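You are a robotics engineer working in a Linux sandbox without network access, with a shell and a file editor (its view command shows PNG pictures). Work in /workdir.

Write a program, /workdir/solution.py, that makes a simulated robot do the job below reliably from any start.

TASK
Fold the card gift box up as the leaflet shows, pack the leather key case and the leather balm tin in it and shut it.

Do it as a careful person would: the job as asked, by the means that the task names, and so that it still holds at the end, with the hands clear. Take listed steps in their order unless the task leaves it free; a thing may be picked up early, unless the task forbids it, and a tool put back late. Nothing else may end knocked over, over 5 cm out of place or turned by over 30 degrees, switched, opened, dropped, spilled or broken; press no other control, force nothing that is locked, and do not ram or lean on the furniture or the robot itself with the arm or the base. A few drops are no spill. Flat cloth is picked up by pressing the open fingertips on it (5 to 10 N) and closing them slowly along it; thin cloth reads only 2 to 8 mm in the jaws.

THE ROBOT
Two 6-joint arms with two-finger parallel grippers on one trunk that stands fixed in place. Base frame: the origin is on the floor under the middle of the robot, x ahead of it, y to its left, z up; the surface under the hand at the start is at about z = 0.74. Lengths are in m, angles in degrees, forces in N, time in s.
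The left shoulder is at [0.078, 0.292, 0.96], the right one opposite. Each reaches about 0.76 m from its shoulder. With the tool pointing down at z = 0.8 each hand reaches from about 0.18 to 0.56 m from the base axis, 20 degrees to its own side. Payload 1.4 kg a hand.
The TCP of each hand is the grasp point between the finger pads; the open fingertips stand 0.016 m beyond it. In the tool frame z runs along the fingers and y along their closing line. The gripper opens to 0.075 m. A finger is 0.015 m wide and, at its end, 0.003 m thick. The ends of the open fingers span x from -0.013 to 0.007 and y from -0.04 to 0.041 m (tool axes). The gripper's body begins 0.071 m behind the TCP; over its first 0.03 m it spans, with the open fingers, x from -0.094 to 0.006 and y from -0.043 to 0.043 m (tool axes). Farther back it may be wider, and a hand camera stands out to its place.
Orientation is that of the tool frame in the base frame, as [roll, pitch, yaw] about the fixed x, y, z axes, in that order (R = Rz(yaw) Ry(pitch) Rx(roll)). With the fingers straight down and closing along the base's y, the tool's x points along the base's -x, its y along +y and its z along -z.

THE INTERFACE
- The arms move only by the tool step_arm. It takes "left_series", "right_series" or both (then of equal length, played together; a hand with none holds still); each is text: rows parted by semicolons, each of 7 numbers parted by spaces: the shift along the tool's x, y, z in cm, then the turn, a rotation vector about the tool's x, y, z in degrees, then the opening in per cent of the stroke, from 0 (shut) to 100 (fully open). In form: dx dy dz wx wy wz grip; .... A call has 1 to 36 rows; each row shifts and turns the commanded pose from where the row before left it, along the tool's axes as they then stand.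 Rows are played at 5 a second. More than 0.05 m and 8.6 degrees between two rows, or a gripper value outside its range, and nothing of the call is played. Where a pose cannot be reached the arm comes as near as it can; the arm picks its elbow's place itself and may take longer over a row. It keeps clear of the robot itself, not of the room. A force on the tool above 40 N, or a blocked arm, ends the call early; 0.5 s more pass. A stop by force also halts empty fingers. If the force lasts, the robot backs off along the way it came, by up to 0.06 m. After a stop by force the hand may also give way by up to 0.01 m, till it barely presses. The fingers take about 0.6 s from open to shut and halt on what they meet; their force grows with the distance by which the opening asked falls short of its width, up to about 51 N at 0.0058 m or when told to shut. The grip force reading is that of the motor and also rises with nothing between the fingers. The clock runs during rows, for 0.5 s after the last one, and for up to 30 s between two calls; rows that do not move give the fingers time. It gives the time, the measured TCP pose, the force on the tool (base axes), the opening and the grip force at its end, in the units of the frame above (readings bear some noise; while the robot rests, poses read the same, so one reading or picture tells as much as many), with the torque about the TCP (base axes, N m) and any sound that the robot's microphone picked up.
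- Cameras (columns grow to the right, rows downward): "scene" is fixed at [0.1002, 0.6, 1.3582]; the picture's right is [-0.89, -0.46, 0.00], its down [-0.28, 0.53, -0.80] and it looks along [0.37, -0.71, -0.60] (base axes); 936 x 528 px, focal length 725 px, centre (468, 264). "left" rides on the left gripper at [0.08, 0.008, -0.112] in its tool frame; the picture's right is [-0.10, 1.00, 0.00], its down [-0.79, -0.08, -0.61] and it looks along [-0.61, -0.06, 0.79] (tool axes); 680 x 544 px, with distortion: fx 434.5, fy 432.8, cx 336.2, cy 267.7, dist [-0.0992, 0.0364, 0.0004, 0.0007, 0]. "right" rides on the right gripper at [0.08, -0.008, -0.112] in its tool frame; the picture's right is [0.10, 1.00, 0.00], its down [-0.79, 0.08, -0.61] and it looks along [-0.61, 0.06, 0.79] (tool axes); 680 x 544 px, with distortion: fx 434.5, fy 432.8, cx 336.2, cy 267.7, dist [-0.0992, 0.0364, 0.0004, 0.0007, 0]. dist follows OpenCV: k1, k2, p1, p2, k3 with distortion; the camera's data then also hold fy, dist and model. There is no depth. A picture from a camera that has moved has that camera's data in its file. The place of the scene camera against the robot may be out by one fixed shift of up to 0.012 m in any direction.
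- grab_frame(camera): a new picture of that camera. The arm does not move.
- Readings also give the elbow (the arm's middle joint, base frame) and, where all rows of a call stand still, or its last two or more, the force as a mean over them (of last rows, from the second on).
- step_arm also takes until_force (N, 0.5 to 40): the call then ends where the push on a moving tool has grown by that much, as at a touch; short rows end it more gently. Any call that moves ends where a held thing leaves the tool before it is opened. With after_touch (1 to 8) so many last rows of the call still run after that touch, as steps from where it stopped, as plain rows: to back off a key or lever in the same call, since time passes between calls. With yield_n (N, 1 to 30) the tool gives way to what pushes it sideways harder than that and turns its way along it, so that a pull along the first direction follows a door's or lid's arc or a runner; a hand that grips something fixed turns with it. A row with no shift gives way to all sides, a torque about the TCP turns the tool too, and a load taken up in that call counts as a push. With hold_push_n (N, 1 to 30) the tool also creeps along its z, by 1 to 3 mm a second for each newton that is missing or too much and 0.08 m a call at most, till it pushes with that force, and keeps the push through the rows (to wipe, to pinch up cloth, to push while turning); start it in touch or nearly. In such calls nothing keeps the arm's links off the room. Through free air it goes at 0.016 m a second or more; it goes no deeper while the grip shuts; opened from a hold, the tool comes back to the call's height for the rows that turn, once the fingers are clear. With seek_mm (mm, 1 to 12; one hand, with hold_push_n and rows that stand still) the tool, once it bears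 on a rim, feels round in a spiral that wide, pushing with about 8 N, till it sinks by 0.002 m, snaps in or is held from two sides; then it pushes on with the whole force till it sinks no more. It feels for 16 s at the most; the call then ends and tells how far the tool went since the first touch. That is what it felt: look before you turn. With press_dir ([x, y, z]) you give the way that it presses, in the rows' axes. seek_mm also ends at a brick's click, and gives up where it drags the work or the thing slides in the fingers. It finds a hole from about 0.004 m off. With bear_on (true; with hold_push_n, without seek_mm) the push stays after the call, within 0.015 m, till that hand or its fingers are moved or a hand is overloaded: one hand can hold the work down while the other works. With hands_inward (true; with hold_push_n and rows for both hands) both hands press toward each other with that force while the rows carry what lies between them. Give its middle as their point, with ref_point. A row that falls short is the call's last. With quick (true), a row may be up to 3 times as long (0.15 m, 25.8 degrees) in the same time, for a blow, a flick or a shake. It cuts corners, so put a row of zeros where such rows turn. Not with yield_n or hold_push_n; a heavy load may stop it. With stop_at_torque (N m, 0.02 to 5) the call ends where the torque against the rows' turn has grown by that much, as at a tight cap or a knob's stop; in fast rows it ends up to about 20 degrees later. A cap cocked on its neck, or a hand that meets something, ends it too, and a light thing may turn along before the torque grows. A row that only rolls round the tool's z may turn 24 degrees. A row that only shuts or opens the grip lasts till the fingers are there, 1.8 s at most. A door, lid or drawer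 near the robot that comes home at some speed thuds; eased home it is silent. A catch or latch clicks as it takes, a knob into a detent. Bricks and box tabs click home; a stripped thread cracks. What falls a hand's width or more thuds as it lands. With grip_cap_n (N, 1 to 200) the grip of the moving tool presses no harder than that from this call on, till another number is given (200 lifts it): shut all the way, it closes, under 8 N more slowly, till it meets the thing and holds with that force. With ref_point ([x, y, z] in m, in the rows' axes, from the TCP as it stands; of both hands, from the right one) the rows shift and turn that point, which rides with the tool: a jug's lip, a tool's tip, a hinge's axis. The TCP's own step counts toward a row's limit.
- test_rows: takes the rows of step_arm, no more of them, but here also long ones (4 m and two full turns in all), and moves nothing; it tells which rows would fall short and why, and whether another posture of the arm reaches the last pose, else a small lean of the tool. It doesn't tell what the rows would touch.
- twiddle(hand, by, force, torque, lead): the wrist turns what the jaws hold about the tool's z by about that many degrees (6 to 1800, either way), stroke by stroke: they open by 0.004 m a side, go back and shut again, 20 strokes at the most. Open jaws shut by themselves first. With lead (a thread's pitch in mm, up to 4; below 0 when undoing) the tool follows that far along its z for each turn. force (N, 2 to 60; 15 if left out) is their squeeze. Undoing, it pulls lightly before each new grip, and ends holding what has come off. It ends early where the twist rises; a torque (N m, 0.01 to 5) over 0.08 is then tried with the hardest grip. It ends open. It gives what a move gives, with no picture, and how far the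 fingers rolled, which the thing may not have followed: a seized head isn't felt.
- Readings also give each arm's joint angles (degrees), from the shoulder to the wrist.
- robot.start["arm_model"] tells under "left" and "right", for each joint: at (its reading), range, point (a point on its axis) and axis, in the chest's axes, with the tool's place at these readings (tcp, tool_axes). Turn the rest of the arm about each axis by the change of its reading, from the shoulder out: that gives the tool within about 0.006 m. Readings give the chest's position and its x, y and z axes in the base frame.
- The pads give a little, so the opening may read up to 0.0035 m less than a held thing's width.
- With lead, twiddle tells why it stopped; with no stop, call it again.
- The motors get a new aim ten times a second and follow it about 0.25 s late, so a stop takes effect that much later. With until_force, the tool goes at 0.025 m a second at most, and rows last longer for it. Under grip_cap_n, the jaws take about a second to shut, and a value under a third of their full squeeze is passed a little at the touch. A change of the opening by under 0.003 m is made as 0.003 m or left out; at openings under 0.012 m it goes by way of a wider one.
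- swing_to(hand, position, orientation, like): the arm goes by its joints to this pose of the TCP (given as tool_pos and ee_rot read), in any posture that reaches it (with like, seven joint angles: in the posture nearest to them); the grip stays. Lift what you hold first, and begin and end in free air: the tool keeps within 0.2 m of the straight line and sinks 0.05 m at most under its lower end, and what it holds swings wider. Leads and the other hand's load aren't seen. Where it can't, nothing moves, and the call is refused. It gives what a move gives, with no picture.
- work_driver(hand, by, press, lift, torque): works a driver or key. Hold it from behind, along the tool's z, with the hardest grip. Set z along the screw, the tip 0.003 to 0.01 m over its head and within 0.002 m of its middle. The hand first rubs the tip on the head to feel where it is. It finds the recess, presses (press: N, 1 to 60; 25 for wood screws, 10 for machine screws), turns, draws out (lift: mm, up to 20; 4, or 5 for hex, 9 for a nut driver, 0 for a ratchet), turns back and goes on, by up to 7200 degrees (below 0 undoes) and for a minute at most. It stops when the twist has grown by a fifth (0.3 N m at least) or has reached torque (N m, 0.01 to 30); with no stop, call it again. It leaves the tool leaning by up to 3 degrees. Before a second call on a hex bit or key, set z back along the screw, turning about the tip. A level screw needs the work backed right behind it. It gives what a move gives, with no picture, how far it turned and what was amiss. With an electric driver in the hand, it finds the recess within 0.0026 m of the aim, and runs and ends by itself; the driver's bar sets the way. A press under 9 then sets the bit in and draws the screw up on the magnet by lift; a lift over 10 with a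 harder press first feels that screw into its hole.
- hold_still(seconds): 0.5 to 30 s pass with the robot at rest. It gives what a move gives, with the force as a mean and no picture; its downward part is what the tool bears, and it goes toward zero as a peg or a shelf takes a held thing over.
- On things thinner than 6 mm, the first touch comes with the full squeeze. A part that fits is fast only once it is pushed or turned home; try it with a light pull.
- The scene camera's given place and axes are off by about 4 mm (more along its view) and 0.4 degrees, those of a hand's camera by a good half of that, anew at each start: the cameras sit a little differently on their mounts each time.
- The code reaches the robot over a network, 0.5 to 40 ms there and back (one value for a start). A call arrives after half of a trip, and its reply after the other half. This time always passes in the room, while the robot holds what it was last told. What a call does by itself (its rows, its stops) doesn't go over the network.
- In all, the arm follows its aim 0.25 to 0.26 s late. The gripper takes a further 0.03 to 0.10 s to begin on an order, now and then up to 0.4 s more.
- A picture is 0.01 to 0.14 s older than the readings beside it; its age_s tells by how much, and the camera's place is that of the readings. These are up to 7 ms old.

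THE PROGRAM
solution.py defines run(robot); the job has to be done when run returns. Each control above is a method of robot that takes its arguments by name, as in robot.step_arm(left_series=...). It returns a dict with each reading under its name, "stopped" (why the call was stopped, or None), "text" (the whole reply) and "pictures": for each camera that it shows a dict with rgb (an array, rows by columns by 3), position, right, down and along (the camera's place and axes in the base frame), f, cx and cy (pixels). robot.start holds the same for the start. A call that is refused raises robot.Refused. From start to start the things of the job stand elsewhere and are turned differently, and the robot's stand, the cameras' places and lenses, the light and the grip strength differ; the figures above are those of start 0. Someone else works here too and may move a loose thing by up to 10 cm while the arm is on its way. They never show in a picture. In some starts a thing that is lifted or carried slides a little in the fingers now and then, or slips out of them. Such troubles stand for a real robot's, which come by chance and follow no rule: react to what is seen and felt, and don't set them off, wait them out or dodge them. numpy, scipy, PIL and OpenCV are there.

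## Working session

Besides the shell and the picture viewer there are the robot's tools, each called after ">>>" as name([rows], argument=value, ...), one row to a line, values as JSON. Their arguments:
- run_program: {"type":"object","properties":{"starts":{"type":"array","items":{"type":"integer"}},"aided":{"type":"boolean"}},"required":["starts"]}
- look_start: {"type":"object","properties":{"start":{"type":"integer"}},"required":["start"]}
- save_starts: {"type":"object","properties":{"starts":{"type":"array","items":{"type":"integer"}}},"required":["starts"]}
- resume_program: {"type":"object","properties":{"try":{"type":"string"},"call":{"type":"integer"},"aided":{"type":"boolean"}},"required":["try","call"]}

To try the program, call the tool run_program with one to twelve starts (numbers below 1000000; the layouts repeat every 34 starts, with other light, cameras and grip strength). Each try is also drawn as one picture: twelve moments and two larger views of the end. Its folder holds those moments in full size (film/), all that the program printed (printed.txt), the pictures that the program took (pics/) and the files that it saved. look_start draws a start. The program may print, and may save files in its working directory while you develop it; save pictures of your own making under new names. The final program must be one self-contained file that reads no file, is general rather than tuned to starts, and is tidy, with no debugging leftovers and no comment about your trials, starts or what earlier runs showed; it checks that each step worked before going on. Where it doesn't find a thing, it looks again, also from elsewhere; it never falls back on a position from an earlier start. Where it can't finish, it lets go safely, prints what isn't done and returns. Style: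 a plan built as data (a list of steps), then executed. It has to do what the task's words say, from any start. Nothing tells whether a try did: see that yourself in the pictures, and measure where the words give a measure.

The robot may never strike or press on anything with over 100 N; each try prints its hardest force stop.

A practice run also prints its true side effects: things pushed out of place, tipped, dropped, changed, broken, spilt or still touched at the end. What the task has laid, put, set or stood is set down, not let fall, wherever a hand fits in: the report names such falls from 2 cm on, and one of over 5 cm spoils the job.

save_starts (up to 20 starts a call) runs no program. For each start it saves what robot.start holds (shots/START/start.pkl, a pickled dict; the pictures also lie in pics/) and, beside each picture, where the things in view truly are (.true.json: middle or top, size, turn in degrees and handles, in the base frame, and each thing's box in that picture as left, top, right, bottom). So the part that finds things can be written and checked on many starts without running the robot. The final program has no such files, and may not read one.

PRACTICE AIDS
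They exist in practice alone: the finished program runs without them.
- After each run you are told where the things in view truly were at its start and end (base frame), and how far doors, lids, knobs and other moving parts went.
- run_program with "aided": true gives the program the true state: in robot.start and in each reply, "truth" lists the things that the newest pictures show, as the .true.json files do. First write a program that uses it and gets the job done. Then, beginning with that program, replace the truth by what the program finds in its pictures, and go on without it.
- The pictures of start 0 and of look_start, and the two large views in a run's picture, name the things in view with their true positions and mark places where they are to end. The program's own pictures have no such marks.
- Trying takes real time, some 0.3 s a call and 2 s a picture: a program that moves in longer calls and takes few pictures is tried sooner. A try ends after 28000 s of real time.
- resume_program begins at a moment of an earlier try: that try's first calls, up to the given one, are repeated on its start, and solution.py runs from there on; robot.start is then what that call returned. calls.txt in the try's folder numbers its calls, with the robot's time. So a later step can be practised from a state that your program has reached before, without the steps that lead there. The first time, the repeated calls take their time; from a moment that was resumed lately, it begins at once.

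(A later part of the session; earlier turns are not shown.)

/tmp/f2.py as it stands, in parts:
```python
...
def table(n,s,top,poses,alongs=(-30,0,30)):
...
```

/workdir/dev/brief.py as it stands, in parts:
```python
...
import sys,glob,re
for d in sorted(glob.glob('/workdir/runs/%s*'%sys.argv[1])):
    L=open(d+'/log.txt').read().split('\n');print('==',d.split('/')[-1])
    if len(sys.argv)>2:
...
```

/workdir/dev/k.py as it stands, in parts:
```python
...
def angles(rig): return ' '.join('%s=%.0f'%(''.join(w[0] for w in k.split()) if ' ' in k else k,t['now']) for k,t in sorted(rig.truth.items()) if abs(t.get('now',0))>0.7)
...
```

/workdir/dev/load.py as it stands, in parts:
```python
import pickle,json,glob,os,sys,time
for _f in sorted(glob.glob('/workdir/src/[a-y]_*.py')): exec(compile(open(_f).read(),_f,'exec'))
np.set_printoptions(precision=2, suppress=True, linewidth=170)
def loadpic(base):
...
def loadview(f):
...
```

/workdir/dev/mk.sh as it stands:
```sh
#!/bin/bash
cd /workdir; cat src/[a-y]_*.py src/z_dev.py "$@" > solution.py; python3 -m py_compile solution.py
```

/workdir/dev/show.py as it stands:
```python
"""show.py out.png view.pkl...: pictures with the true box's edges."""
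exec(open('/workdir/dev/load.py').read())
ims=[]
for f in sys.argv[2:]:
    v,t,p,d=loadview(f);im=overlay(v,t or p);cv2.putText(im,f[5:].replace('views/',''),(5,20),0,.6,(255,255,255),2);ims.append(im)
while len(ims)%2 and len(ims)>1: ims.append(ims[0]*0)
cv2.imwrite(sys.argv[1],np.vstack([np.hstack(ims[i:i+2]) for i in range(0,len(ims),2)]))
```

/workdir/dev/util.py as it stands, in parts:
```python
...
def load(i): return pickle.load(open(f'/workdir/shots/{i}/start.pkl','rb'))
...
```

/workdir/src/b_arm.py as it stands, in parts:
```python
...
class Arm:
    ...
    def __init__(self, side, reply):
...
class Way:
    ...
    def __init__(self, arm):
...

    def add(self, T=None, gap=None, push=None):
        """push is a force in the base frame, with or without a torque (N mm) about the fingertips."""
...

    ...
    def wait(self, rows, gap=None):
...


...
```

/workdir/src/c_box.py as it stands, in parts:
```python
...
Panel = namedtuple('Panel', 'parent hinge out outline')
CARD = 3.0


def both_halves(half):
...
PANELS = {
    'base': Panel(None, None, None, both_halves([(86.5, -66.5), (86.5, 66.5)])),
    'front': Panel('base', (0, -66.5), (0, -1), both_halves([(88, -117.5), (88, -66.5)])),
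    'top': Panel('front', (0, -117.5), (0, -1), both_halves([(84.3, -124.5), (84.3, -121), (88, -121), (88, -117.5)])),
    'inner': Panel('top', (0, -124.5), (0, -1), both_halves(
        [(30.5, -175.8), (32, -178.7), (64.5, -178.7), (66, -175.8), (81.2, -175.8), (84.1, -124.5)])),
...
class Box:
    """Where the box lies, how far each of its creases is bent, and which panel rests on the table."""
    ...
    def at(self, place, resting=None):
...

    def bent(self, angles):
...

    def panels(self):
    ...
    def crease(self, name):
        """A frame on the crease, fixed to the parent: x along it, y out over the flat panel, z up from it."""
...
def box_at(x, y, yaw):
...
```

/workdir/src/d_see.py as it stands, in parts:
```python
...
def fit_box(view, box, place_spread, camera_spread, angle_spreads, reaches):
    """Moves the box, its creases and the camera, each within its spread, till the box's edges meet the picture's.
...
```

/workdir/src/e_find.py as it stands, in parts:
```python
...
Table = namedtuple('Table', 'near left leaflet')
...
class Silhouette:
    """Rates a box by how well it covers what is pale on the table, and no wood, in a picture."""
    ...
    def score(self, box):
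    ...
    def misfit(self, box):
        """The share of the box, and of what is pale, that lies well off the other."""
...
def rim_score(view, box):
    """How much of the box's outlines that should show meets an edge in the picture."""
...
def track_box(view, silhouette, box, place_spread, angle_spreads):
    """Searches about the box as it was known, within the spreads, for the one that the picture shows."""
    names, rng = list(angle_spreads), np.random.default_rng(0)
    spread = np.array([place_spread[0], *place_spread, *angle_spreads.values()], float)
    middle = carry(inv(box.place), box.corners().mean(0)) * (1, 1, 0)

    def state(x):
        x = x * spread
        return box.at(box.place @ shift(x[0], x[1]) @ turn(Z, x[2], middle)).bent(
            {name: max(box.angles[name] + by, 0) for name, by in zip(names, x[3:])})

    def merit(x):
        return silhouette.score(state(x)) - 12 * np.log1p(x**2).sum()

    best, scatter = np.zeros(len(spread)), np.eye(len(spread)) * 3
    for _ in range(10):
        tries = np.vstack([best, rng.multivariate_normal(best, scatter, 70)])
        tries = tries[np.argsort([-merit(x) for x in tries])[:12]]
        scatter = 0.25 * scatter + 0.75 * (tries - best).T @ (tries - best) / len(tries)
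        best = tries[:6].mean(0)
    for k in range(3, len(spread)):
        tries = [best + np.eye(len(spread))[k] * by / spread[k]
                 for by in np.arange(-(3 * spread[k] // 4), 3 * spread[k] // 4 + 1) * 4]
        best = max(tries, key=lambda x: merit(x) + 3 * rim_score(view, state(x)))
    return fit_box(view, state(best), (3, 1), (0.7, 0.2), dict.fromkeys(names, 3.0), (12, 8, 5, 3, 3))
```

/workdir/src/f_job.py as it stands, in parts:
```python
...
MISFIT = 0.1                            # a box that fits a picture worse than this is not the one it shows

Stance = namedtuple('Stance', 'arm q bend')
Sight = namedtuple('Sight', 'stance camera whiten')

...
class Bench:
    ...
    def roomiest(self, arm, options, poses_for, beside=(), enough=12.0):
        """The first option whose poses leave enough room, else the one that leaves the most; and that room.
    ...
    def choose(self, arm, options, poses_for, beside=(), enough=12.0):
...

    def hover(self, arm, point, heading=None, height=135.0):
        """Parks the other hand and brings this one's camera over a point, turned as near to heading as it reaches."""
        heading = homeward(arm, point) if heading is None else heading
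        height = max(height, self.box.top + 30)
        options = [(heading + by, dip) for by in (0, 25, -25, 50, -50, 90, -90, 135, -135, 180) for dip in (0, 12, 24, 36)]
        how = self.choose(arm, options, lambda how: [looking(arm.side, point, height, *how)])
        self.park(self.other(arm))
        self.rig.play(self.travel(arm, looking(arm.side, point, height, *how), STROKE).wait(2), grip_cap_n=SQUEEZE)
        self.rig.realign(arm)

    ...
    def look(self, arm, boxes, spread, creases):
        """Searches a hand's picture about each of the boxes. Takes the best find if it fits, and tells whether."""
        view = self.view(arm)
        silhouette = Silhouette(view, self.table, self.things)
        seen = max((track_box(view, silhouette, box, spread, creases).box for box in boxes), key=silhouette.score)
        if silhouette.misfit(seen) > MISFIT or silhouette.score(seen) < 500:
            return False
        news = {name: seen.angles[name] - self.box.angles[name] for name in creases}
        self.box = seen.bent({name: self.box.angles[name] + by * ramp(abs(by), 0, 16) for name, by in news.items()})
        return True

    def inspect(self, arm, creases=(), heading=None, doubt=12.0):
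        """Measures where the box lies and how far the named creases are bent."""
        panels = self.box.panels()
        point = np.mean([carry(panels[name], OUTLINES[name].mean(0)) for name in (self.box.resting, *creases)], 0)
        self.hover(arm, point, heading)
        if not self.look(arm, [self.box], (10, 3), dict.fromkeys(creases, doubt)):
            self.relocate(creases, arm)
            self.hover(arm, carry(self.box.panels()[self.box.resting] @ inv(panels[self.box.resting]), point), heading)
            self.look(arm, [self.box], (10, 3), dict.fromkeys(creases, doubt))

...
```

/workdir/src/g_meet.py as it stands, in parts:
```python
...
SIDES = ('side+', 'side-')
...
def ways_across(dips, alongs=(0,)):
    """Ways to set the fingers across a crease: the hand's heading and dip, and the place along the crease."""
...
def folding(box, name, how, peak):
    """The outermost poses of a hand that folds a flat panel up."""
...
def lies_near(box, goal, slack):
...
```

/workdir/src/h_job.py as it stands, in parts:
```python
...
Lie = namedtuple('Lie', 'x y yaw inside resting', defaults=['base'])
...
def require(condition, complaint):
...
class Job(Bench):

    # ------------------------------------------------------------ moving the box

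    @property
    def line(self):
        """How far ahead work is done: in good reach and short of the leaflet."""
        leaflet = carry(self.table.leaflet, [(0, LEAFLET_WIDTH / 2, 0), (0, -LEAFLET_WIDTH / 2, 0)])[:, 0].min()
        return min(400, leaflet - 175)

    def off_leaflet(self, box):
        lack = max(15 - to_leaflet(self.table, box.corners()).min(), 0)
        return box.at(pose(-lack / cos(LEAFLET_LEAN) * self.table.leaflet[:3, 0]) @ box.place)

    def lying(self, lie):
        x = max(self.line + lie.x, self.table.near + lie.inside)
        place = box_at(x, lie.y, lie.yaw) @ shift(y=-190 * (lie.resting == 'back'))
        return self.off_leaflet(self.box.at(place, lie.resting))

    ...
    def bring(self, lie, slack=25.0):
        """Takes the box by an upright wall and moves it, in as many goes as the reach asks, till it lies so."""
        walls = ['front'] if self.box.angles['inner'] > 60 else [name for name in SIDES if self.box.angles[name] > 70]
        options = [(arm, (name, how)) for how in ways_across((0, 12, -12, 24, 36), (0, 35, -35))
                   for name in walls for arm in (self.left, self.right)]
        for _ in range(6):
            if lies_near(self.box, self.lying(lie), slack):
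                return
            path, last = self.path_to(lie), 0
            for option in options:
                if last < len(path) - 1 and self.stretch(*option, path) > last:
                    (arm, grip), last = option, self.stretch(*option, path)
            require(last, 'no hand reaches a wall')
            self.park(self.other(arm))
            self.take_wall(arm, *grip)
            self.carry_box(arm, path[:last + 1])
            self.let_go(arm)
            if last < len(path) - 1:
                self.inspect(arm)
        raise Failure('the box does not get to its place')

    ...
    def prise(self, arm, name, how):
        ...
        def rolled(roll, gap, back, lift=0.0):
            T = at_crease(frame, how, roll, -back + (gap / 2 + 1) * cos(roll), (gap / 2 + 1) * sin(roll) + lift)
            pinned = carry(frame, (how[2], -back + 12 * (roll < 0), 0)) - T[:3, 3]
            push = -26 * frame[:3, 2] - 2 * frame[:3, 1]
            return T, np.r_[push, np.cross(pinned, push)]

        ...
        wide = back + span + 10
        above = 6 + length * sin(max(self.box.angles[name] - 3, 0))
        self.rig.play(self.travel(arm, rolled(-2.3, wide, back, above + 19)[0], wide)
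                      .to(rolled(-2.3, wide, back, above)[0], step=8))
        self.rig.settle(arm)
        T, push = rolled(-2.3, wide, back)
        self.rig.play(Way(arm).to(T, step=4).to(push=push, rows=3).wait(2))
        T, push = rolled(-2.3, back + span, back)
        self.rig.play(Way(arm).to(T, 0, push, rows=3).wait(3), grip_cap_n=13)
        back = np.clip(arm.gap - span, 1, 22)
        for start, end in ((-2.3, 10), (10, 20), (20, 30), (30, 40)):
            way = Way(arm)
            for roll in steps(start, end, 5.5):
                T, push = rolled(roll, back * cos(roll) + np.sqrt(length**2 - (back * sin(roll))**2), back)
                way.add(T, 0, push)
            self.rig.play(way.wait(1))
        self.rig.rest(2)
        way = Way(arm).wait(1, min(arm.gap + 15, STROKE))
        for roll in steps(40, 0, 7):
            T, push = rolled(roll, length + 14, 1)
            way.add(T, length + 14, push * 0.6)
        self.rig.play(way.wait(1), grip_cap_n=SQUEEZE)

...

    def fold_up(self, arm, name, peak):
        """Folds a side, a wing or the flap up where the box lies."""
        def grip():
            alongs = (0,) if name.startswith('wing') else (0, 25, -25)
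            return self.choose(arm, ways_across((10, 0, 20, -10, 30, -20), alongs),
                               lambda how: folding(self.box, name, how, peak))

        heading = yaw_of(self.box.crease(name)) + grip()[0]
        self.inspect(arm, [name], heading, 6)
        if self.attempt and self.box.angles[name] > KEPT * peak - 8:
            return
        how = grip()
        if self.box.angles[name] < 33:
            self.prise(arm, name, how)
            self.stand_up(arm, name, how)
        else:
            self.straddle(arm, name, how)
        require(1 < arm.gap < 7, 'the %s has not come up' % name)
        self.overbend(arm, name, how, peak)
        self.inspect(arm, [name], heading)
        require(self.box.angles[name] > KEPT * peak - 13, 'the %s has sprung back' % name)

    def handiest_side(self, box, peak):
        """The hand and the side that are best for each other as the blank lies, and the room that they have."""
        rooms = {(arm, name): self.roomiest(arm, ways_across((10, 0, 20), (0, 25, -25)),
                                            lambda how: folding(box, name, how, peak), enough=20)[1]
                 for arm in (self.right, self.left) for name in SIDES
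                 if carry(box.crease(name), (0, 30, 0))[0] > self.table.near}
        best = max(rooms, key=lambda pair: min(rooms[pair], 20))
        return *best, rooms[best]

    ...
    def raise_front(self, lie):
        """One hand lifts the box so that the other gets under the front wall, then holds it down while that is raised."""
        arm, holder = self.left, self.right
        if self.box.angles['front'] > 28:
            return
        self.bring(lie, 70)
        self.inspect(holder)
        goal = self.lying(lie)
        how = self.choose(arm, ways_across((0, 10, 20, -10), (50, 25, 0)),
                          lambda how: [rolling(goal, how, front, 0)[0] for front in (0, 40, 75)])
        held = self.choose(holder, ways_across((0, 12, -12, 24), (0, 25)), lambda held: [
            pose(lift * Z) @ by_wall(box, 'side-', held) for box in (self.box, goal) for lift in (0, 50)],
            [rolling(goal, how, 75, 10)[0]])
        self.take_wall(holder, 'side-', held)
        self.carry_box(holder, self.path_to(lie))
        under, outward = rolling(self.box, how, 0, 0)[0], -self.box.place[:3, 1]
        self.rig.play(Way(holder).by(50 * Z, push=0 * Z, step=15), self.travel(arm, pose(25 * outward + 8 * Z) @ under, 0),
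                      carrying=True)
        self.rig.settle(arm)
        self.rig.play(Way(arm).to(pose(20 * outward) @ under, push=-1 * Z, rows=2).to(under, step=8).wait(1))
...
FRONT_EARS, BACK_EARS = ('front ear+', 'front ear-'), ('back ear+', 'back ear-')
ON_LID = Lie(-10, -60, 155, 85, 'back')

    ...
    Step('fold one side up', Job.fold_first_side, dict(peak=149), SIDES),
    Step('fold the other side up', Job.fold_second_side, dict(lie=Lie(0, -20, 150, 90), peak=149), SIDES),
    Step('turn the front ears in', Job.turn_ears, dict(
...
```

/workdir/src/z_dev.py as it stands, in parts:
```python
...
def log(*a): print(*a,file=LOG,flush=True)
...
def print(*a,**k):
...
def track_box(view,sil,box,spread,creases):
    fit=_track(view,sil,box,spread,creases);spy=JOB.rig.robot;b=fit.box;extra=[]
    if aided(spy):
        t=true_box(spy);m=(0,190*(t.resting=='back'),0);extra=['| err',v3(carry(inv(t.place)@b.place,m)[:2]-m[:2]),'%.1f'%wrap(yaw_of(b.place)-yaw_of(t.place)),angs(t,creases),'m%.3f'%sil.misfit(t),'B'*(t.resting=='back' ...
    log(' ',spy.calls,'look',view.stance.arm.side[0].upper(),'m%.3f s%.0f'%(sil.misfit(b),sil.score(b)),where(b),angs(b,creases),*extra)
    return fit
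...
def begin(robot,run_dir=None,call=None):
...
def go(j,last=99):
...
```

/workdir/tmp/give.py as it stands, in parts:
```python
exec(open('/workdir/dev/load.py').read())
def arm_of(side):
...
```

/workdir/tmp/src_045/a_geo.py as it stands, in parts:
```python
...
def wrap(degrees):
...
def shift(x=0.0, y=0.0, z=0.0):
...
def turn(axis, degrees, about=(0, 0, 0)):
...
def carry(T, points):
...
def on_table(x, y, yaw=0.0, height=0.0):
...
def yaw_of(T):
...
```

```bash
cd /workdir; cat dev/fake.py | head -120; cat dev/dry.sh
```

```text
"""Dry run of solution.py with a kinematic stand-in for the robot: finds crashes and unreachable plans."""
import sys,os,pickle,numpy as np,time
N=int(sys.argv[1]);os.makedirs('/tmp/fake/%d'%N,exist_ok=True);os.chdir('/tmp/fake/%d'%N)
G={};exec(compile(open('/workdir/solution.py').read(),'solution.py','exec'),G);globals().update({k:v for k,v in G.items() if k[0]!='_'})
from scipy.spatial.transform import Rotation as Rot
D=pickle.load(open('/workdir/tmp/lay.pkl','rb'))[N]
class Fake:
    class Refused(Exception): pass
    def __init__(s,n):
        s.start=pickle.load(open(f'/workdir/shots/{n}/start.pkl','rb'));s.T={k:read_pose(s.start,k)@shift(z=-15) for k in('left','right')};s.g=dict(left=75,right=75);s.t=0;s.text=''
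    def reply(s):
        r=dict(text=s.text,stopped=None,t=s.t);s.text=''
        for k,T in s.T.items(): r.update({k+'_tool_pos':T[:3,3]/1000,k+'_ee_rot':Rot.from_matrix(T[:3,:3]).as_euler('xyz',degrees=True),k+'_ft_force':[0,0,0],k+'_finger_gap':s.g[k]/1000,k+'_grip_force':0,k+'_joint angles':[0]*7})
        return r
    def step_arm(s,**k):
        J=G['JOB'];f=sys._getframe();names=[]
        while f: names.append(f.f_code.co_name);f=f.f_back
        for side in s.T:
            if side+'_series' in k:
                rows=k[side+'_series'].split(';');assert len(rows)<=36
                s.g[side]=max(float(rows[-1].split()[6])*.75,50 if 'take' in names else 8.6 if 'roll_over' in names else 60 if 'prise' in names else 2.5);a=J.rig.arms[side];s.T[side]=link_poses(side,a.goal)[-1]@shift(z=-15)
        if 'lock_front' in names and 'roll_over' not in names and len(rows)>18 and J.box.angles['inner']>60: s.text='click, click'
        s.t+=len(rows)*.2+.5;return s.reply()
    def hold_still(s,seconds): s.t+=seconds;return s.reply()
Dev.look=lambda self,*a: True
def survey(self):
    self.view=lambda arm:None;self.overview();del self.view
    n,l,lx,ly,lyaw=D['table'];self.table=Table(n,max(l,430),on_table(lx,ly,lyaw));self.box=Box(box_at(*D['box']));self.things={k:on_table(*v) for k,v in D['things'].items()}
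    if len(sys.argv)>3:
        for arm in(self.right,self.left):
            self.park(self.other(arm))
            for i,T in enumerate(self.survey_poses(arm)): self.rig.play((Way(arm).swing(T) if i else self.travel(arm,T,75)).wait(2))
PLAN[0]=PLAN[0]._replace(act=survey)
def find(self,name,height=0): self.hover(self.left,self.things[name][:3,3]);return self.things[name]
Dev.find=find;G['ATTEMPTS']=1;G['_print']=lambda *a,**k: k and __builtins__.print(*a,**k)
def checked(self,*ways,**o):
    J=G['JOB'];n=max(len(w.aims) for w in ways);worst=(99,);near=(99,);jump=0
    for i in range(n):
        P={a.side:a.aim for a in self.arms.values()};P.update({w.arm.side:w.aims[min(i,len(w.aims)-1)] for w in ways if w.aims})
        for w in ways:
            worst=min(worst,(round(J.room(w.arm,P[w.arm.side].pose,P[w.arm.side].gap)),w.arm.side,i,n))
        if norm((P['left'].pose-P['right'].pose)[:3,3])<350: near=min(near,(round(between_arms(P['left'].pose,P['right'].pose)),i,n))
    if worst[0]<1 or near[0]<0:
        f=sys._getframe(1);log('   !!',self.robot.calls,'%s:%d<%s'%(f.f_code.co_name,f.f_lineno-f.f_code.co_firstlineno,f.f_back.f_code.co_name),worst if worst[0]<1 else '',near if near[0]<0 else '')
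    return G['_play'](self,*ways,**o)
Rig.play=checked
G['run'](Fake(N))
L=open('log.txt').read().split('\n');step=''
if len(sys.argv)>2 and sys.argv[2]=='v': __builtins__.print('\n'.join(L))
else:
    out=[]
    for l in L:
        if l.startswith('STEP'): step=l[5:].split(' call')[0];t=l.split('t=')[1].split()[0]
        elif l and not l.startswith('   TEXT') and l!='DONE' and not('chose' in l and int(l.split()[-1])>=6): out.append('   [%s] %s'%(step,l.strip()))
    __builtins__.print('\n'.join(['%d t=%s'%(N,t)]+out))
#!/bin/bash
cd /workdir; L=${@:-$(seq 0 33)}; echo $L | tr ' ' '\n' | xargs -P2 -I{} sh -c 'python3 dev/fake.py {} > /tmp/fake_{}.txt 2>&1'
for i in $L; do grep -v 'settle:' /tmp/fake_$i.txt | tail -n +2 | sed -E "s/!! [0-9]+ /!! /; s/, [0-9]+, [0-9]+\)/)/g; s/^ +//; s/$/ @$i/"; done | python3 -c "
import sys,collections,re
D=collections.OrderedDict()
for l in sys.stdin:
    t,n=l.strip().rsplit('@',1);m=re.search(r'\((-?\d+)(?=\)|, .(left|right))|room (-?\d+)',t);v=m and(m[1] or m[3])
    k=t if not m else t[:m.start()]+t[m.end():];D.setdefault(k,[]).append(n+(':'+v if v else ''))
for k,v in D.items(): print(k[:130],' '.join(v[:12]),'...%d'%len(v) if len(v)>12 else '')"
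```

```bash
cd /workdir; cat > dev/ev.py <<'E'
"""ev.py RUNGLOB [reps]: the tracker on saved views, from the saved prior and from disturbed ones."""
exec(open('/workdir/dev/load.py').read())
from multiprocessing import Pool
SH={(''.join(w[0] for w in n.split())+n[-1] if ' ' in n else n[0]+n[-1] if n[-1] in '+-' else n[:2]):n for n in list(PANELS)[1:]}
def cases(pat):
    out=[]
    for d in sorted(x for p in pat.split(',') for x in glob.glob('/workdir/runs/'+p+'*')):
        seen=set()
        for l in open(d+'/log.txt'):
            if ' look ' in l and 'err' in l:
                n=int(l.split()[0]);f='%s/views/%03d.pkl'%(d,n)
                if n in seen or not os.path.exists(f) or float(re.findall(r' m(\d\S*)',l)[-1])>.3: continue
                seen.add(n);out.append((f,[SH[s] for s in re.findall(r'(\S+)=',l.split('|')[0])]))
    return out
def one(job):
    f,creases,rep=job;v,t,p,d=loadview(f)
    if not d.get('table'): return None
    sil=Silhouette(v,Table(*d['table']),d['things']);rng=np.random.default_rng(rep)
    if rep: p=p.at(t.place@shift(*rng.normal(0,7,2))@turn(Z,rng.normal(0,2.5)),t.resting).bent({n:max(t.angles[n]+rng.normal(0,9),0) for n in creases})
    t0=time.process_time();b=track_box(v,sil,p,(10,3),dict.fromkeys(creases,12.));b=getattr(b,'box',b);t0=time.process_time()-t0
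    m=np.array((0,190*(t.resting=='back'),0));e=carry(inv(t.place)@b.place,m)[:2]-m[:2]
    return f[14:-4].replace('/views/',':'),rep,e,wrap(yaw_of(b.place)-yaw_of(t.place)),{n:round(b.angles[n]-t.angles[n]) for n in creases},sil.misfit(b),t0
if __name__=='__main__':
    cv2.setNumThreads(1);reps=int(sys.argv[2]) if len(sys.argv)>2 else 1
    R=[r for r in Pool(2).map(one,[(f,c,k) for f,c in cases(sys.argv[1]) for k in range(reps)],1) if r]
    bad=[r for r in R if norm(r[2])>5 or abs(r[3])>1.5 or max(map(abs,r[4].values()),default=0)>8 or r[5]>.01]
    for r in bad: print(r[0],r[1],np.round(r[2]),'%.1f'%r[3],r[4],'m%.3f'%r[5])
    print(len(R),'looks',len(bad),'bad; median err %.1f, time %.1f s'%(np.median([norm(r[2]) for r in R]),np.mean([r[6] for r in R])))
E
time OMP_NUM_THREADS=1 python3 dev/ev.py 046,048 4
```

```text
046_start0:114 0 [6. 2.] 1.4 {'side+': 13, 'side-': -2} m0.000
046_start0:137 1 [2. 1.] -0.0 {'front ear+': -11, 'front ear-': -2} m0.000
046_start0:137 2 [2. 1.] 0.0 {'front ear+': -11, 'front ear-': 0} m0.000
046_start0:137 3 [2. 1.] 0.0 {'front ear+': -11, 'front ear-': -3} m0.000
046_start0:201 0 [-2. -1.] 0.2 {'front': -4, 'top': 10, 'inner': -14} m0.000
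046_start0:203 0 [2. 0.] 0.1 {'front': -4, 'top': 5, 'inner': -10} m0.000
046_start0:203 2 [2. 0.] 0.1 {'front': -4, 'top': 38, 'inner': 10} m0.000
046_start9:145 0 [-0.  1.] 0.1 {'side+': 12, 'side-': 3} m0.000
046_start9:145 3 [-0.  1.] 0.1 {'side+': 12, 'side-': 3} m0.000
046_start9:200 0 [-1. -1.] 0.1 {'front': -4, 'top': 8, 'inner': -31} m0.000
046_start9:200 1 [-0.  1.] 0.1 {'front': -5, 'top': 8, 'inner': -9} m0.000
046_start9:200 2 [-0.  1.] 0.1 {'front': -5, 'top': 9, 'inner': -9} m0.000
046_start9:202 0 [ 3. -3.] 0.1 {'front': -1, 'top': 42, 'inner': -61} m0.000
048_start1:086 0 [-17.   1.] -0.2 {'side-': 35} m0.001
048_start1:086 2 [-17.   1.] -0.2 {'side-': 35} m0.001
048_start1:091 0 [-11.  -6.] 5.0 {'side+': 15} m0.059
048_start1:091 1 [-7. -5.] 3.7 {'side+': 10} m0.070
048_start1:091 2 [-11.  -5.] 5.0 {'side+': 17} m0.061
048_start1:091 3 [-11.  -6.] 4.9 {'side+': 16} m0.059
208 looks 19 bad; median err 1.5, time 0.4 s
real	0m39.551s
user	1m17.330s
sys	0m0.508s
```

```bash
cd /workdir; cat > tmp/c8.py <<'E'
exec(open('/workdir/dev/load.py').read())
for f,cr in (('048_start1/views/086',['side-']),('046_start0/views/114',['side+','side-']),('046_start9/views/145',['side+','side-']),('046_start0/views/137',['front ear+','front ear-']),('046_start9/views/202',['front','top','inner'])):
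    v,t,p,d=loadview('runs/'+f+'.pkl');sil=Silhouette(v,Table(*d['table']),d['things'])
    w=track_box(v,sil,p,(10,3),dict.fromkeys(cr,12.))
    g=fit_box(v,p,(8,3),(.7,.2),dict.fromkeys(cr,8.),(20,12,8,5,3,3))
    for n,b,c in(('true',t,v.camera),('prior',p,v.camera),('track',w.box,w.camera),('from prior',g.box,g.camera)):
        print(f,n,np.round(b.place[:2,3]),{k:round(b.angles[k]) for k in cr},'sil %.0f rim %.0f misfit %.3f'%(sil.score(b),rim_score(v,b),sil.misfit(b)),{'track':w.share,'from prior':g.share}.get(n,''))
E
python3 tmp/c8.py; python3 dev/show.py tmp/a.png runs/046_start0/views/114.pkl runs/046_start9/views/145.pkl runs/046_start0/views/137.pkl runs/046_start9/views/202.pkl
```

```text
048_start1/views/086 true [357. -43.] {'side-': 81} sil 3388 rim 99 misfit 0.000 
048_start1/views/086 prior [359. -49.] {'side-': 89} sil 3368 rim 37 misfit 0.000 
048_start1/views/086 track [373. -46.] {'side-': 116} sil 3433 rim 77 misfit 0.001 0.41509433962264153
048_start1/views/086 from prior [357. -45.] {'side-': 84} sil 3435 rim 97 misfit 0.000 0.7936507936507936
046_start0/views/114 true [402.  74.] {'side+': 81, 'side-': 80} sil 8331 rim 158 misfit 0.000 
046_start0/views/114 prior [400.  75.] {'side+': 86, 'side-': 87} sil 8222 rim 161 misfit 0.000 
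046_start0/views/114 track [395.  73.] {'side+': 94, 'side-': 78} sil 8247 rim 156 misfit 0.000 0.5244755244755245
046_start0/views/114 from prior [402.  75.] {'side+': 84, 'side-': 84} sil 8178 rim 154 misfit 0.000 0.6525974025974026
046_start9/views/145 true [400. -74.] {'side+': 81, 'side-': 81} sil 6604 rim 145 misfit 0.000 
046_start9/views/145 prior [400. -75.] {'side+': 86, 'side-': 85} sil 6590 rim 120 misfit 0.000 
046_start9/views/145 track [400. -76.] {'side+': 93, 'side-': 84} sil 6573 rim 124 misfit 0.000 0.6919431279620853
046_start9/views/145 from prior [400. -76.] {'side+': 83, 'side-': 84} sil 6577 rim 123 misfit 0.000 0.8009950248756219
046_start0/views/137 true [400.  74.] {'front ear+': 89, 'front ear-': 85} sil 7586 rim 120 misfit 0.000 
046_start0/views/137 prior [402.  75.] {'front ear+': 91, 'front ear-': 91} sil 7453 rim 116 misfit 0.000 
046_start0/views/137 track [398.  74.] {'front ear+': 83, 'front ear-': 85} sil 7539 rim 121 misfit 0.000 0.7411167512690355
046_start0/views/137 from prior [398.  73.] {'front ear+': 85, 'front ear-': 87} sil 7516 rim 102 misfit 0.000 0.7303370786516854
046_start9/views/202 true [401. -30.] {'front': 53, 'top': 27, 'inner': 64} sil 4233 rim 87 misfit 0.000 
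046_start9/views/202 prior [402.  -1.] {'front': 84, 'top': 0, 'inner': 0} sil 4021 rim 48 misfit 0.021 
046_start9/views/202 track [399. -27.] {'front': 52, 'top': 69, 'inner': 3} sil 4356 rim 156 misfit 0.000 0.7688679245283019
046_start9/views/202 from prior [399.  -4.] {'front': 80, 'top': -2, 'inner': 2} sil 4085 rim 90 misfit 0.022 0.41284403669724773
```

View /workdir/tmp/a.png

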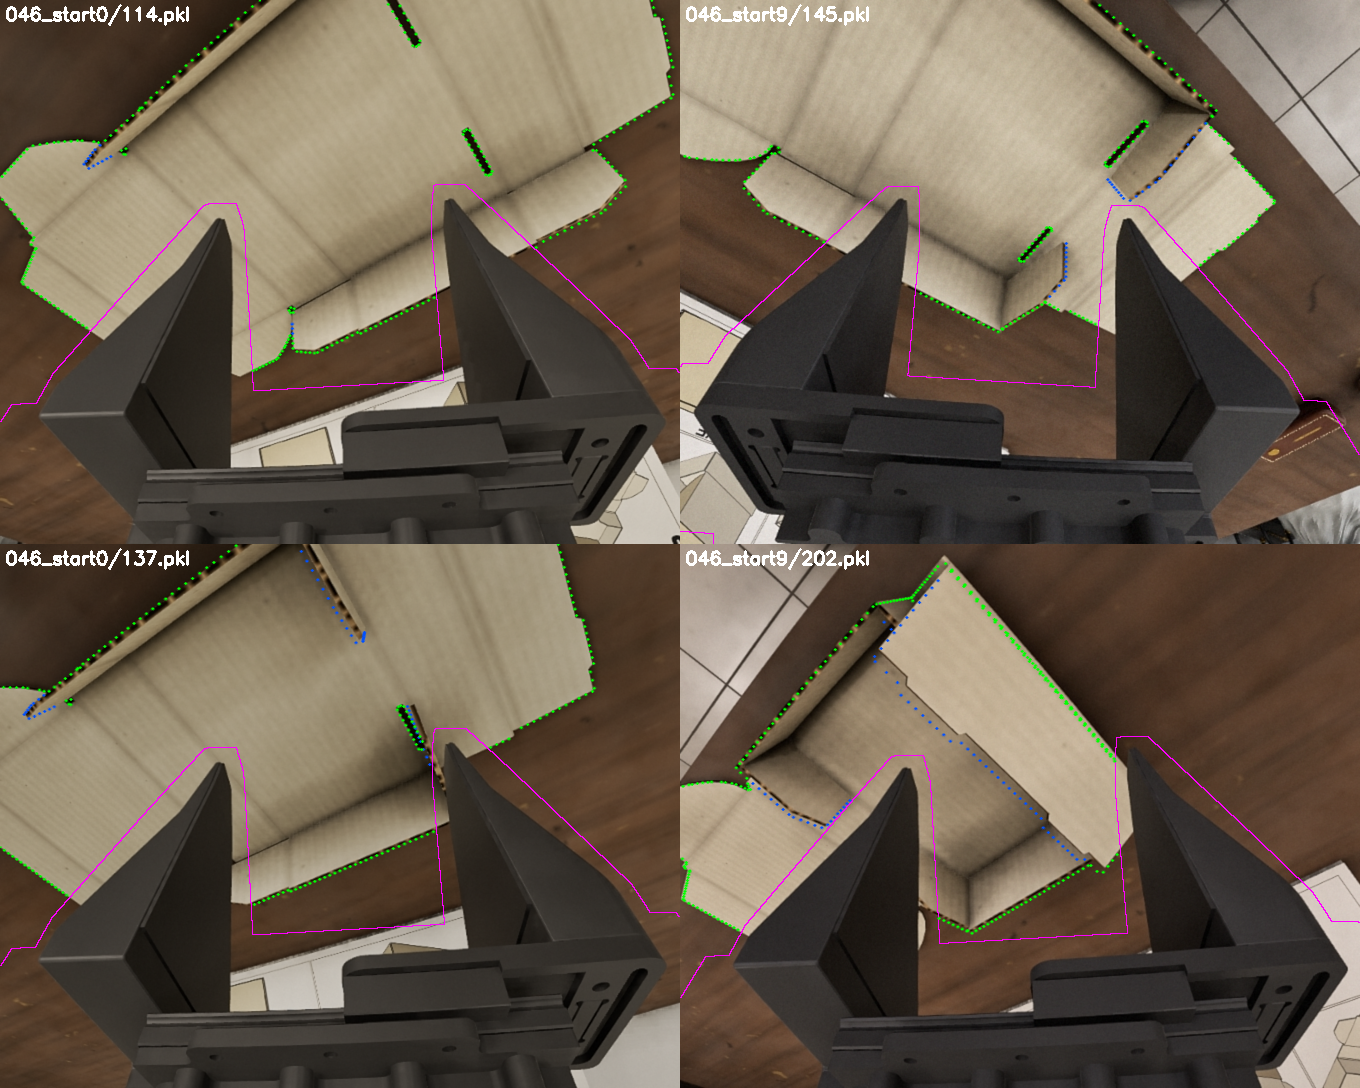

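```bash
cd /workdir; python3 - <<'E'
import re
p='src/e_find.py';s=open(p).read()
old="""    return fit_box(view, state(best), (3, 1), (0.7, 0.2), dict.fromkeys(names, 3.0), (12, 8, 5, 3, 3))
"""
new="""    found = state(best)
    fits = [fit_box(view, found, (3, 1), (0.7, 0.2), dict.fromkeys(names, 3.0), (12, 8, 5, 3, 3))]
    fits += [fit_box(view, start, (8, 3), (0.7, 0.2), dict.fromkeys(names, 8.0), (20, 12, 8, 5, 3, 3))
             for start in (box, box.at(found.place), found.at(box.place))]
    scores = np.array([silhouette.score(fit.box) for fit in fits])
    return fits[np.argmax([fit.share for fit in fits] + scores / max(scores.max(), 500) * 5)].box
"""
assert old in s;s=s.replace(old,new);open(p,'w').write(s)
p='src/f_job.py';s=open(p).read()
s=s.replace("track_box(view, silhouette, box, spread, creases).box for","track_box(view, silhouette, box, spread, creases) for");open(p,'w').write(s)
p='src/z_dev.py';s=open(p).read()
s=s.replace("b=fit.box;extra","b=fit;extra");open(p,'w').write(s)
E
time OMP_NUM_THREADS=1 python3 dev/ev.py 046,048 4
```

```text
046_start0:165 2 [2. 0.] -0.3 {'back ear+': -22, 'back ear-': 19} m0.001
046_start0:203 0 [ 2. -0.] 0.1 {'front': -4, 'top': 7, 'inner': -13} m0.000
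046_start0:203 2 [ 2. -0.] 0.1 {'front': -3, 'top': 40, 'inner': 11} m0.000
046_start0:203 3 [ 2. -0.] 0.1 {'front': -3, 'top': 6, 'inner': -12} m0.000
046_start9:165 2 [3. 1.] -0.2 {'back ear+': -16, 'back ear-': 21} m0.001
046_start9:200 1 [-0. -0.] 0.1 {'front': -4, 'top': 8, 'inner': -10} m0.000
046_start9:200 2 [-0.  0.] 0.1 {'front': -5, 'top': 9, 'inner': -10} m0.000
046_start9:200 3 [-0. -1.] 0.1 {'front': -4, 'top': 8, 'inner': -10} m0.000
046_start9:202 0 [ 3. -3.] 0.1 {'front': -1, 'top': 42, 'inner': -61} m0.000
046_start9:202 1 [3. 1.] 0.2 {'front': -4, 'top': 5, 'inner': -9} m0.000
046_start9:202 2 [ 3. -2.] 0.1 {'front': -1, 'top': 2, 'inner': -10} m0.000
048_start1:086 2 [-17.   1.] -0.2 {'side-': 35} m0.001
048_start1:091 0 [1. 1.] 0.2 {'side+': 1} m0.094
048_start1:091 1 [1. 1.] 0.2 {'side+': 1} m0.094
048_start1:091 2 [1. 1.] 0.2 {'side+': 1} m0.094
048_start1:091 3 [1. 1.] 0.2 {'side+': 1} m0.094
208 looks 16 bad; median err 1.5, time 0.5 s
real	0m55.642s
user	1m48.971s
sys	0m0.611s
```

```bash
cd /workdir; python3 - <<'E'
p='src/e_find.py';s=open(p).read()
s=s.replace("{name: max(box.angles[name] + by, 0) for name, by in zip(names, x[3:])})","{name: min(max(box.angles[name] + by, 0), 102) for name, by in zip(names, x[3:])})")
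old=s[s.index("    scores = np.array([silhouette.score(fit.box)"):s.index("* 5)].box\n")+len("* 5)].box\n")]
new="""    scores = np.array([(silhouette.score(fit.box), rim_score(view, fit.box)) for fit in fits])
    scores = scores / np.maximum(scores.max(0), (500, 30))
    return fits[np.argmax([fit.share for fit in fits] + scores @ (5, 0.5))].box
"""
s=s.replace(old,new);open(p,'w').write(s)
E
time OMP_NUM_THREADS=1 python3 dev/ev.py 046,048 6
```

```text
046_start0:137 1 [2. 1.] -0.0 {'front ear+': -11, 'front ear-': -2} m0.000
046_start0:201 5 [-2.  1.] 0.2 {'front': -6, 'top': 9, 'inner': -9} m0.000
046_start0:203 0 [ 2. -0.] 0.1 {'front': -4, 'top': 7, 'inner': -13} m0.000
046_start0:203 2 [ 2. -0.] 0.1 {'front': -3, 'top': 40, 'inner': 11} m0.000
046_start0:203 3 [ 2. -0.] 0.1 {'front': -3, 'top': 6, 'inner': -12} m0.000
046_start0:203 4 [ 2. -0.] 0.1 {'front': -3, 'top': 5, 'inner': -11} m0.000
046_start0:203 5 [2. 0.] 0.1 {'front': -4, 'top': 6, 'inner': -11} m0.000
046_start9:200 1 [-0. -0.] 0.1 {'front': -4, 'top': 8, 'inner': -10} m0.000
046_start9:200 2 [-0.  0.] 0.1 {'front': -5, 'top': 9, 'inner': -10} m0.000
046_start9:202 0 [ 3. -3.] 0.1 {'front': 0, 'top': 0, 'inner': -11} m0.000
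046_start9:202 1 [3. 1.] 0.2 {'front': -4, 'top': 4, 'inner': -9} m0.000
046_start9:202 2 [ 3. -2.] 0.1 {'front': -1, 'top': 2, 'inner': -10} m0.000
046_start9:202 4 [ 3. -3.] 0.1 {'front': 0, 'top': 0, 'inner': -10} m0.000
046_start9:202 5 [ 3. -1.] 0.1 {'front': -2, 'top': 2, 'inner': -9} m0.000
048_start1:086 2 [-15.   2.] 0.2 {'side-': 22} m0.002
048_start1:091 0 [1. 1.] 0.2 {'side+': 1} m0.094
048_start1:091 1 [1. 1.] 0.2 {'side+': 1} m0.094
048_start1:091 2 [1. 1.] 0.2 {'side+': 1} m0.094
048_start1:091 3 [2. 0.] 0.3 {'side+': 1} m0.095
048_start1:091 4 [1. 1.] 0.2 {'side+': 1} m0.094
048_start1:091 5 [1. 1.] 0.2 {'side+': 1} m0.094
312 looks 21 bad; median err 1.5, time 0.5 s
real	1m23.809s
user	2m44.436s
sys	0m0.792s
```

```bash
cd /workdir; cat > tmp/r3.py <<'E'
exec(open('/workdir/dev/load.py').read())
L=pickle.load(open('/workdir/tmp/lay.pkl','rb'))
print(sorted((int(L[k]['table'][0]),int(L[k]['table'][2]-L[k]['table'][0]),k) for k in L))
def job(n):
    j=Job.__new__(Job);r=pickle.load(open(f'/workdir/shots/{n}/start.pkl','rb'))
    class R: start=r
    Job.__init__(j,R);D=L[n];a,l,lx,ly,lyaw=D['table'];j.table=Table(a,max(l,430),on_table(lx,ly,lyaw));j.box=Box(box_at(*D['box']));return j
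if __name__=='__main__':
  j=job(27);j.box=j.box.bent({'side-':85})
  for yaw in (120,135,150):
    for y in (40,-20,-80,-140):
        row=[]
        for inside in (70,85,100,115):
            b=j.lying(Lie(0,y,yaw,inside));opts=[h for h in ways_across((10,0,20,-10,30,-20),(0,25,-25)) if carry(b.crease('side+'),(h[2],-16,0))[0]>j.table.near+25]
            o,r=j.roomiest(j.right,opts,lambda how:folding(b,'side+',how,149),enough=20)
            row.append('%d: %s %.0f'%(b.place[0,3]-j.table.near,o,r))
        print(yaw,y,' | '.join(row))
E
python3 tmp/r3.py
```

```text
[(176, 436, 32), (180, 436, 23), (184, 432, 0), (188, 404, 3), (192, 380, 20), (192, 420, 7), (204, 392, 16), (216, 376, 14), (216, 420, 28), (228, 380, 8), (228, 392, 30), (232, 408, 15), (232, 440, 11), (236, 396, 1), (256, 388, 21), (272, 420, 2), (276, 384, 17), (276, 404, 19), (280, 388, 5), (280, 392, 29), (280, 440, 18), (284, 392, 22), (284, 400, 9), (288, 400, 13), (292, 400, 12), (320, 396, 4), (328, 424, 25), (332, 424, 6), (340, 364, 33), (340, 396, 24), (340, 428, 31), (344, 384, 26), (348, 412, 10), (384, 416, 27)]
120 40 70: (180, 20, 0) 23 | 85: (180, 20, -25) 23 | 100: (180, 20, -25) 23 | 115: (180, 30, 0) 18
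120 -20 70: (180, 10, 0) 26 | 85: (180, 10, -25) 26 | 100: (180, 10, -25) 26 | 115: (180, 20, 0) 23
120 -80 70: (180, 10, 0) 26 | 85: (180, 10, 0) 26 | 100: (180, 10, 0) 26 | 115: (180, 10, 0) 26
120 -140 70: (180, 10, 0) 26 | 85: (180, 10, 0) 26 | 100: (180, 10, 0) 26 | 115: (180, 10, 0) 26
135 40 70: (180, 20, 25) 23 | 85: (180, 20, 0) 23 | 100: (180, 20, -25) 23 | 115: (180, 20, -25) 23
135 -20 70: (180, 20, 25) 23 | 85: (180, 20, 0) 23 | 100: (180, 20, 0) 23 | 115: (180, 20, 0) 23
135 -80 70: (180, 20, 25) 23 | 85: (180, 20, 0) 23 | 100: (180, 10, -25) 25 | 115: (180, 20, 0) 23
135 -140 70: (180, 20, 25) 23 | 85: (180, 20, 0) 23 | 100: (180, 20, 0) 23 | 115: (180, 20, 0) 23
150 40 70: None -inf | 85: (180, 30, 25) 15 | 100: (180, 30, 0) 18 | 115: (180, 30, -25) 18
150 -20 70: None -inf | 85: (180, 30, 25) 18 | 100: (180, 30, 0) 18 | 115: (180, 30, 0) 18
150 -80 70: None -inf | 85: (180, 30, 25) 18 | 100: (180, 30, 0) 18 | 115: (180, 30, 0) 18
150 -140 70: None -inf | 85: (180, 30, 25) 18 | 100: (180, 30, 0) 18 | 115: (180, 30, 0) 18
```

```bash
cd /workdir; cat > tmp/r4.py <<'E'
exec(open('/workdir/tmp/r3.py').read().split("if __name__")[0].replace("print(sorted","(sorted"))
A=dict.fromkeys(('front','top','inner')+SIDES+FRONT_EARS+BACK_EARS,90.)|{'back':42}
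for n in (27,10,0):
  j=job(n);j.box=j.box.bent(A);print('layout',n)
  for yaw in (135,145,155):
    for y in (-60,):
        for inside in ((85,100) if n else (100,)):
            b=j.lying(Lie(-10,y,yaw,inside,'back'));row=[]
            for arm,name,peak in((j.right,'wing+',160),(j.right,'wing-',160),(j.left,'flap',104)):
                opts=[h for h in ways_across((10,0,20,-10,30,-20),(0,) if name[0]=='w' else (0,25,-25)) if carry(b.crease(name),(h[2],-16,0))[0]>j.table.near+25]
                o,r=j.roomiest(arm,opts,lambda how:folding(b,name,how,peak),enough=12)
                row.append('%s pin %d %s %.0f'%(name,carry(b.crease(name),(0,-16,0))[0]-j.table.near,o,r))
            print(yaw,y,inside,' | '.join(row))
E
python3 tmp/r4.py
```

```text
layout 27
135 -60 85 wing+ pin 34 (180, 20, 0) 17 | wing- pin 128 (0, 10, 0) 20 | flap pin 60 (0, 20, 0) 46
135 -60 100 wing+ pin 49 (180, 20, 0) 17 | wing- pin 143 (0, 20, 0) 17 | flap pin 75 (0, 20, 0) 20
145 -60 85 wing+ pin 27 (180, 20, 0) 17 | wing- pin 136 (0, 20, 0) 17 | flap pin 65 (0, 20, 0) 21
145 -60 100 wing+ pin 42 (180, 30, 0) 13 | wing- pin 151 (0, 20, 0) 17 | flap pin 80 (0, 20, 25) 49
155 -60 85 wing+ pin 22 None -inf | wing- pin 143 (0, 20, 0) 17 | flap pin 70 (0, 20, 25) 39
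155 -60 100 wing+ pin 37 (180, 30, 0) 13 | wing- pin 158 (0, 30, 0) 13 | flap pin 85 (0, 20, 25) 20
layout 10
135 -60 85 wing+ pin 34 (180, 10, 0) 20 | wing- pin 128 (0, 10, 0) 20 | flap pin 60 (0, 10, 25) 50
135 -60 100 wing+ pin 49 (180, 10, 0) 20 | wing- pin 143 (0, 10, 0) 20 | flap pin 75 (0, 10, 25) 32
145 -60 85 wing+ pin 27 (180, 10, 0) 18 | wing- pin 136 (0, 10, 0) 20 | flap pin 65 (0, 10, 25) 26
145 -60 100 wing+ pin 42 (180, 20, 0) 17 | wing- pin 151 (0, 10, 0) 20 | flap pin 80 (0, 20, 0) 47
155 -60 85 wing+ pin 22 None -inf | wing- pin 143 (0, 10, 0) 20 | flap pin 70 (0, 20, 0) 38
155 -60 100 wing+ pin 37 (180, 20, 0) 14 | wing- pin 158 (0, 10, 0) 13 | flap pin 85 (0, 20, 0) 20
layout 0
135 -60 100 wing+ pin 155 (180, 10, 0) 20 | wing- pin 249 (0, 10, 0) 20 | flap pin 181 (0, 10, 0) 52
145 -60 100 wing+ pin 148 (180, 10, 0) 20 | wing- pin 257 (0, 10, 0) 20 | flap pin 186 (0, 10, 0) 30
155 -60 100 wing+ pin 143 (180, 10, 0) 20 | wing- pin 264 (0, 10, 0) 20 | flap pin 191 (0, 10, 25) 51
```

```bash
cd /workdir; python3 - <<'E'
def sub(p,*pairs):
    s=open(p).read()
    for a,b in pairs:
        assert s.count(a)==1,(p,a,s.count(a));s=s.replace(a,b)
    open(p,'w').write(s)
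sub('src/h_job.py',
("            push = -26 * frame[:3, 2] - 2 * frame[:3, 1]\n","            push = -np.interp(roll, (8, 28), (23, 15)) * frame[:3, 2] - 2 * frame[:3, 1]\n"),
("push, rows=3).wait(3), grip_cap_n=13)","push, rows=3).wait(3), grip_cap_n=12)"),
("        back = np.clip(arm.gap - span, 1, 22)\n","        require(arm.gap > span - 6, 'the fingers have not met the edge of the %s' % name)\n        back = np.clip(arm.gap - span, 1, 22)\n"),
("            way.add(T, length + 14, push * 0.6)\n","            way.add(T, length + 14, push * 14 / norm(push[:3]))\n"),
("""            alongs = (0,) if name.startswith('wing') else (0, 25, -25)
            return self.choose(arm, ways_across((10, 0, 20, -10, 30, -20), alongs),
                               lambda how: folding(self.box, name, how, peak))
""","""            return self.choose(arm, self.ways_to_fold(self.box, name), lambda how: folding(self.box, name, how, peak))
"""),
("""    def fold_up(self, arm, name, peak):
""","""    def ways_to_fold(self, box, name):
        \"\"\"The ways to set the fingers across a crease in which the inner one has the table well under it.\"\"\"
        return [how for how in ways_across((10, 0, 20, -10, 30), (0,) if name.startswith('wing') else (0, 25, -25))
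                if carry(box.crease(name), (how[2], -16, 0))[0] > self.table.near + 22]

    def fold_up(self, arm, name, peak):
"""),
("""        rooms = {(arm, name): self.roomiest(arm, ways_across((10, 0, 20), (0, 25, -25)),
                                            lambda how: folding(box, name, how, peak), enough=20)[1]
                 for arm in (self.right, self.left) for name in SIDES
                 if carry(box.crease(name), (0, 30, 0))[0] > self.table.near}
""","""        rooms = {(arm, name): self.roomiest(arm, self.ways_to_fold(box, name)[:18],
                                            lambda how: folding(box, name, how, peak), enough=20)[1]
                 for arm in (self.right, self.left) for name in SIDES}
"""),
("lie=Lie(0, -20, 150, 90)","lie=Lie(0, -30, 137, 90)"),
("ON_LID = Lie(-10, -60, 155, 85, 'back')","ON_LID = Lie(-10, -60, 143, 92, 'back')"),
("""            if lies_near(self.box, self.lying(lie), slack):
                return
""","""            goal = self.lying(lie)
            short = (goal.middle - self.box.middle)[0] * (self.box.middle[0] < self.table.near + lie.inside)
            if lies_near(self.box, goal, slack) and short < 8:
                return
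"""),
("""        x = max(self.line + lie.x, self.table.near + lie.inside)
        place = box_at(x, lie.y, lie.yaw) @ shift(y=-190 * (lie.resting == 'back'))
""","""        x = max(self.line + lie.x, self.table.near + lie.inside)
        place = box_at(x, lie.y, lie.yaw) @ shift(y=-MIDDLES[lie.resting])
"""),
)
sub('src/c_box.py',
("""    @property
    def top(self):
""","""    @property
    def middle(self):
        return carry(self.place, (0, MIDDLES[self.resting], 0))

    @property
    def top(self):
"""),
("CARD = 3.0\n","CARD = 3.0\nMIDDLES = {'base': 0.0, 'back': 190.0}          # the y of the middle of the box's footing, by the panel that it rests on\n"))
sub('src/f_job.py',
("def hover(self, arm, point, heading=None, height=135.0)","def hover(self, arm, point, heading=None, height=135.0)"),
("""        self.hover(arm, point, heading)
        if not self.look(""","""        self.hover(arm, point, heading, 155)
        if not self.look("""),
("@ inv(panels[self.box.resting]), point), heading)","@ inv(panels[self.box.resting]), point), heading, 155)"),
("""        if silhouette.misfit(seen) > MISFIT or""","""        if silhouette.misfit(seen) > MISFIT / 4:
            more = {name: 12.0 for name in STANDING if seen.angles[name] > 20} | creases
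            other = track_box(view, silhouette, seen, (15, 5), more)
            if silhouette.misfit(other) < silhouette.misfit(seen) / 3:
                seen, creases = other, more
        if silhouette.misfit(seen) > MISFIT or"""),
("\nStance = namedtuple","STANDING = ('side+', 'side-', 'back', 'wing+', 'wing-', 'flap')         # panels that nothing holds where they were folded to\n\nStance = namedtuple"),
)
E
cat > dev/all.py <<'E'
RESUME={}
def experiment(robot):
    global ATTEMPTS
    ATTEMPTS=3
    go(begin(robot,*RESUME.get(round(robot.start['t']),())))
E
dev/mk.sh dev/all.py; time dev/dry.sh; grep -n "^182 " runs/046_start9/calls.txt runs/046_start0/calls.txt; grep -E "^(181|182|183) " runs/046_start9/calls.txt; grep "call 182" runs/046_start9/log.txt
```

```text
[roll the front wall in and lock it] chose pin:2 R ((0, 44))   0:3 1:3 2:3 3:3 4:3 5:3 6:3 7:3 8:3 9:3 10:3 11:3 ...34
[shut the box] !! shut:33<carry_out  )  0:-1 1:-1 2:-1 3:-1 4:-1 5:-1 6:-1 7:-2 8:-1 9:-1 10:-1 11:-1 ...33
[roll the front wall in and lock it] !! roll_over:17<lock_front  )  7:-1 23:-1 
[pack the key case] !! hover:7<find , 'left')  24:-1 31:-1 33:-1 
runs/046_start9/calls.txt:182:182 437.6 s grab_frame
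runs/046_start0/calls.txt:182:182 421.6 s grab_frame
181 437.6 s step_arm
182 437.6 s grab_frame
183 440.7 s step_arm
STEP roll the front wall in and lock it call 182 t=438 01:28:39
real	2m39.725s
user	5m12.833s
sys	0m1.472s
```

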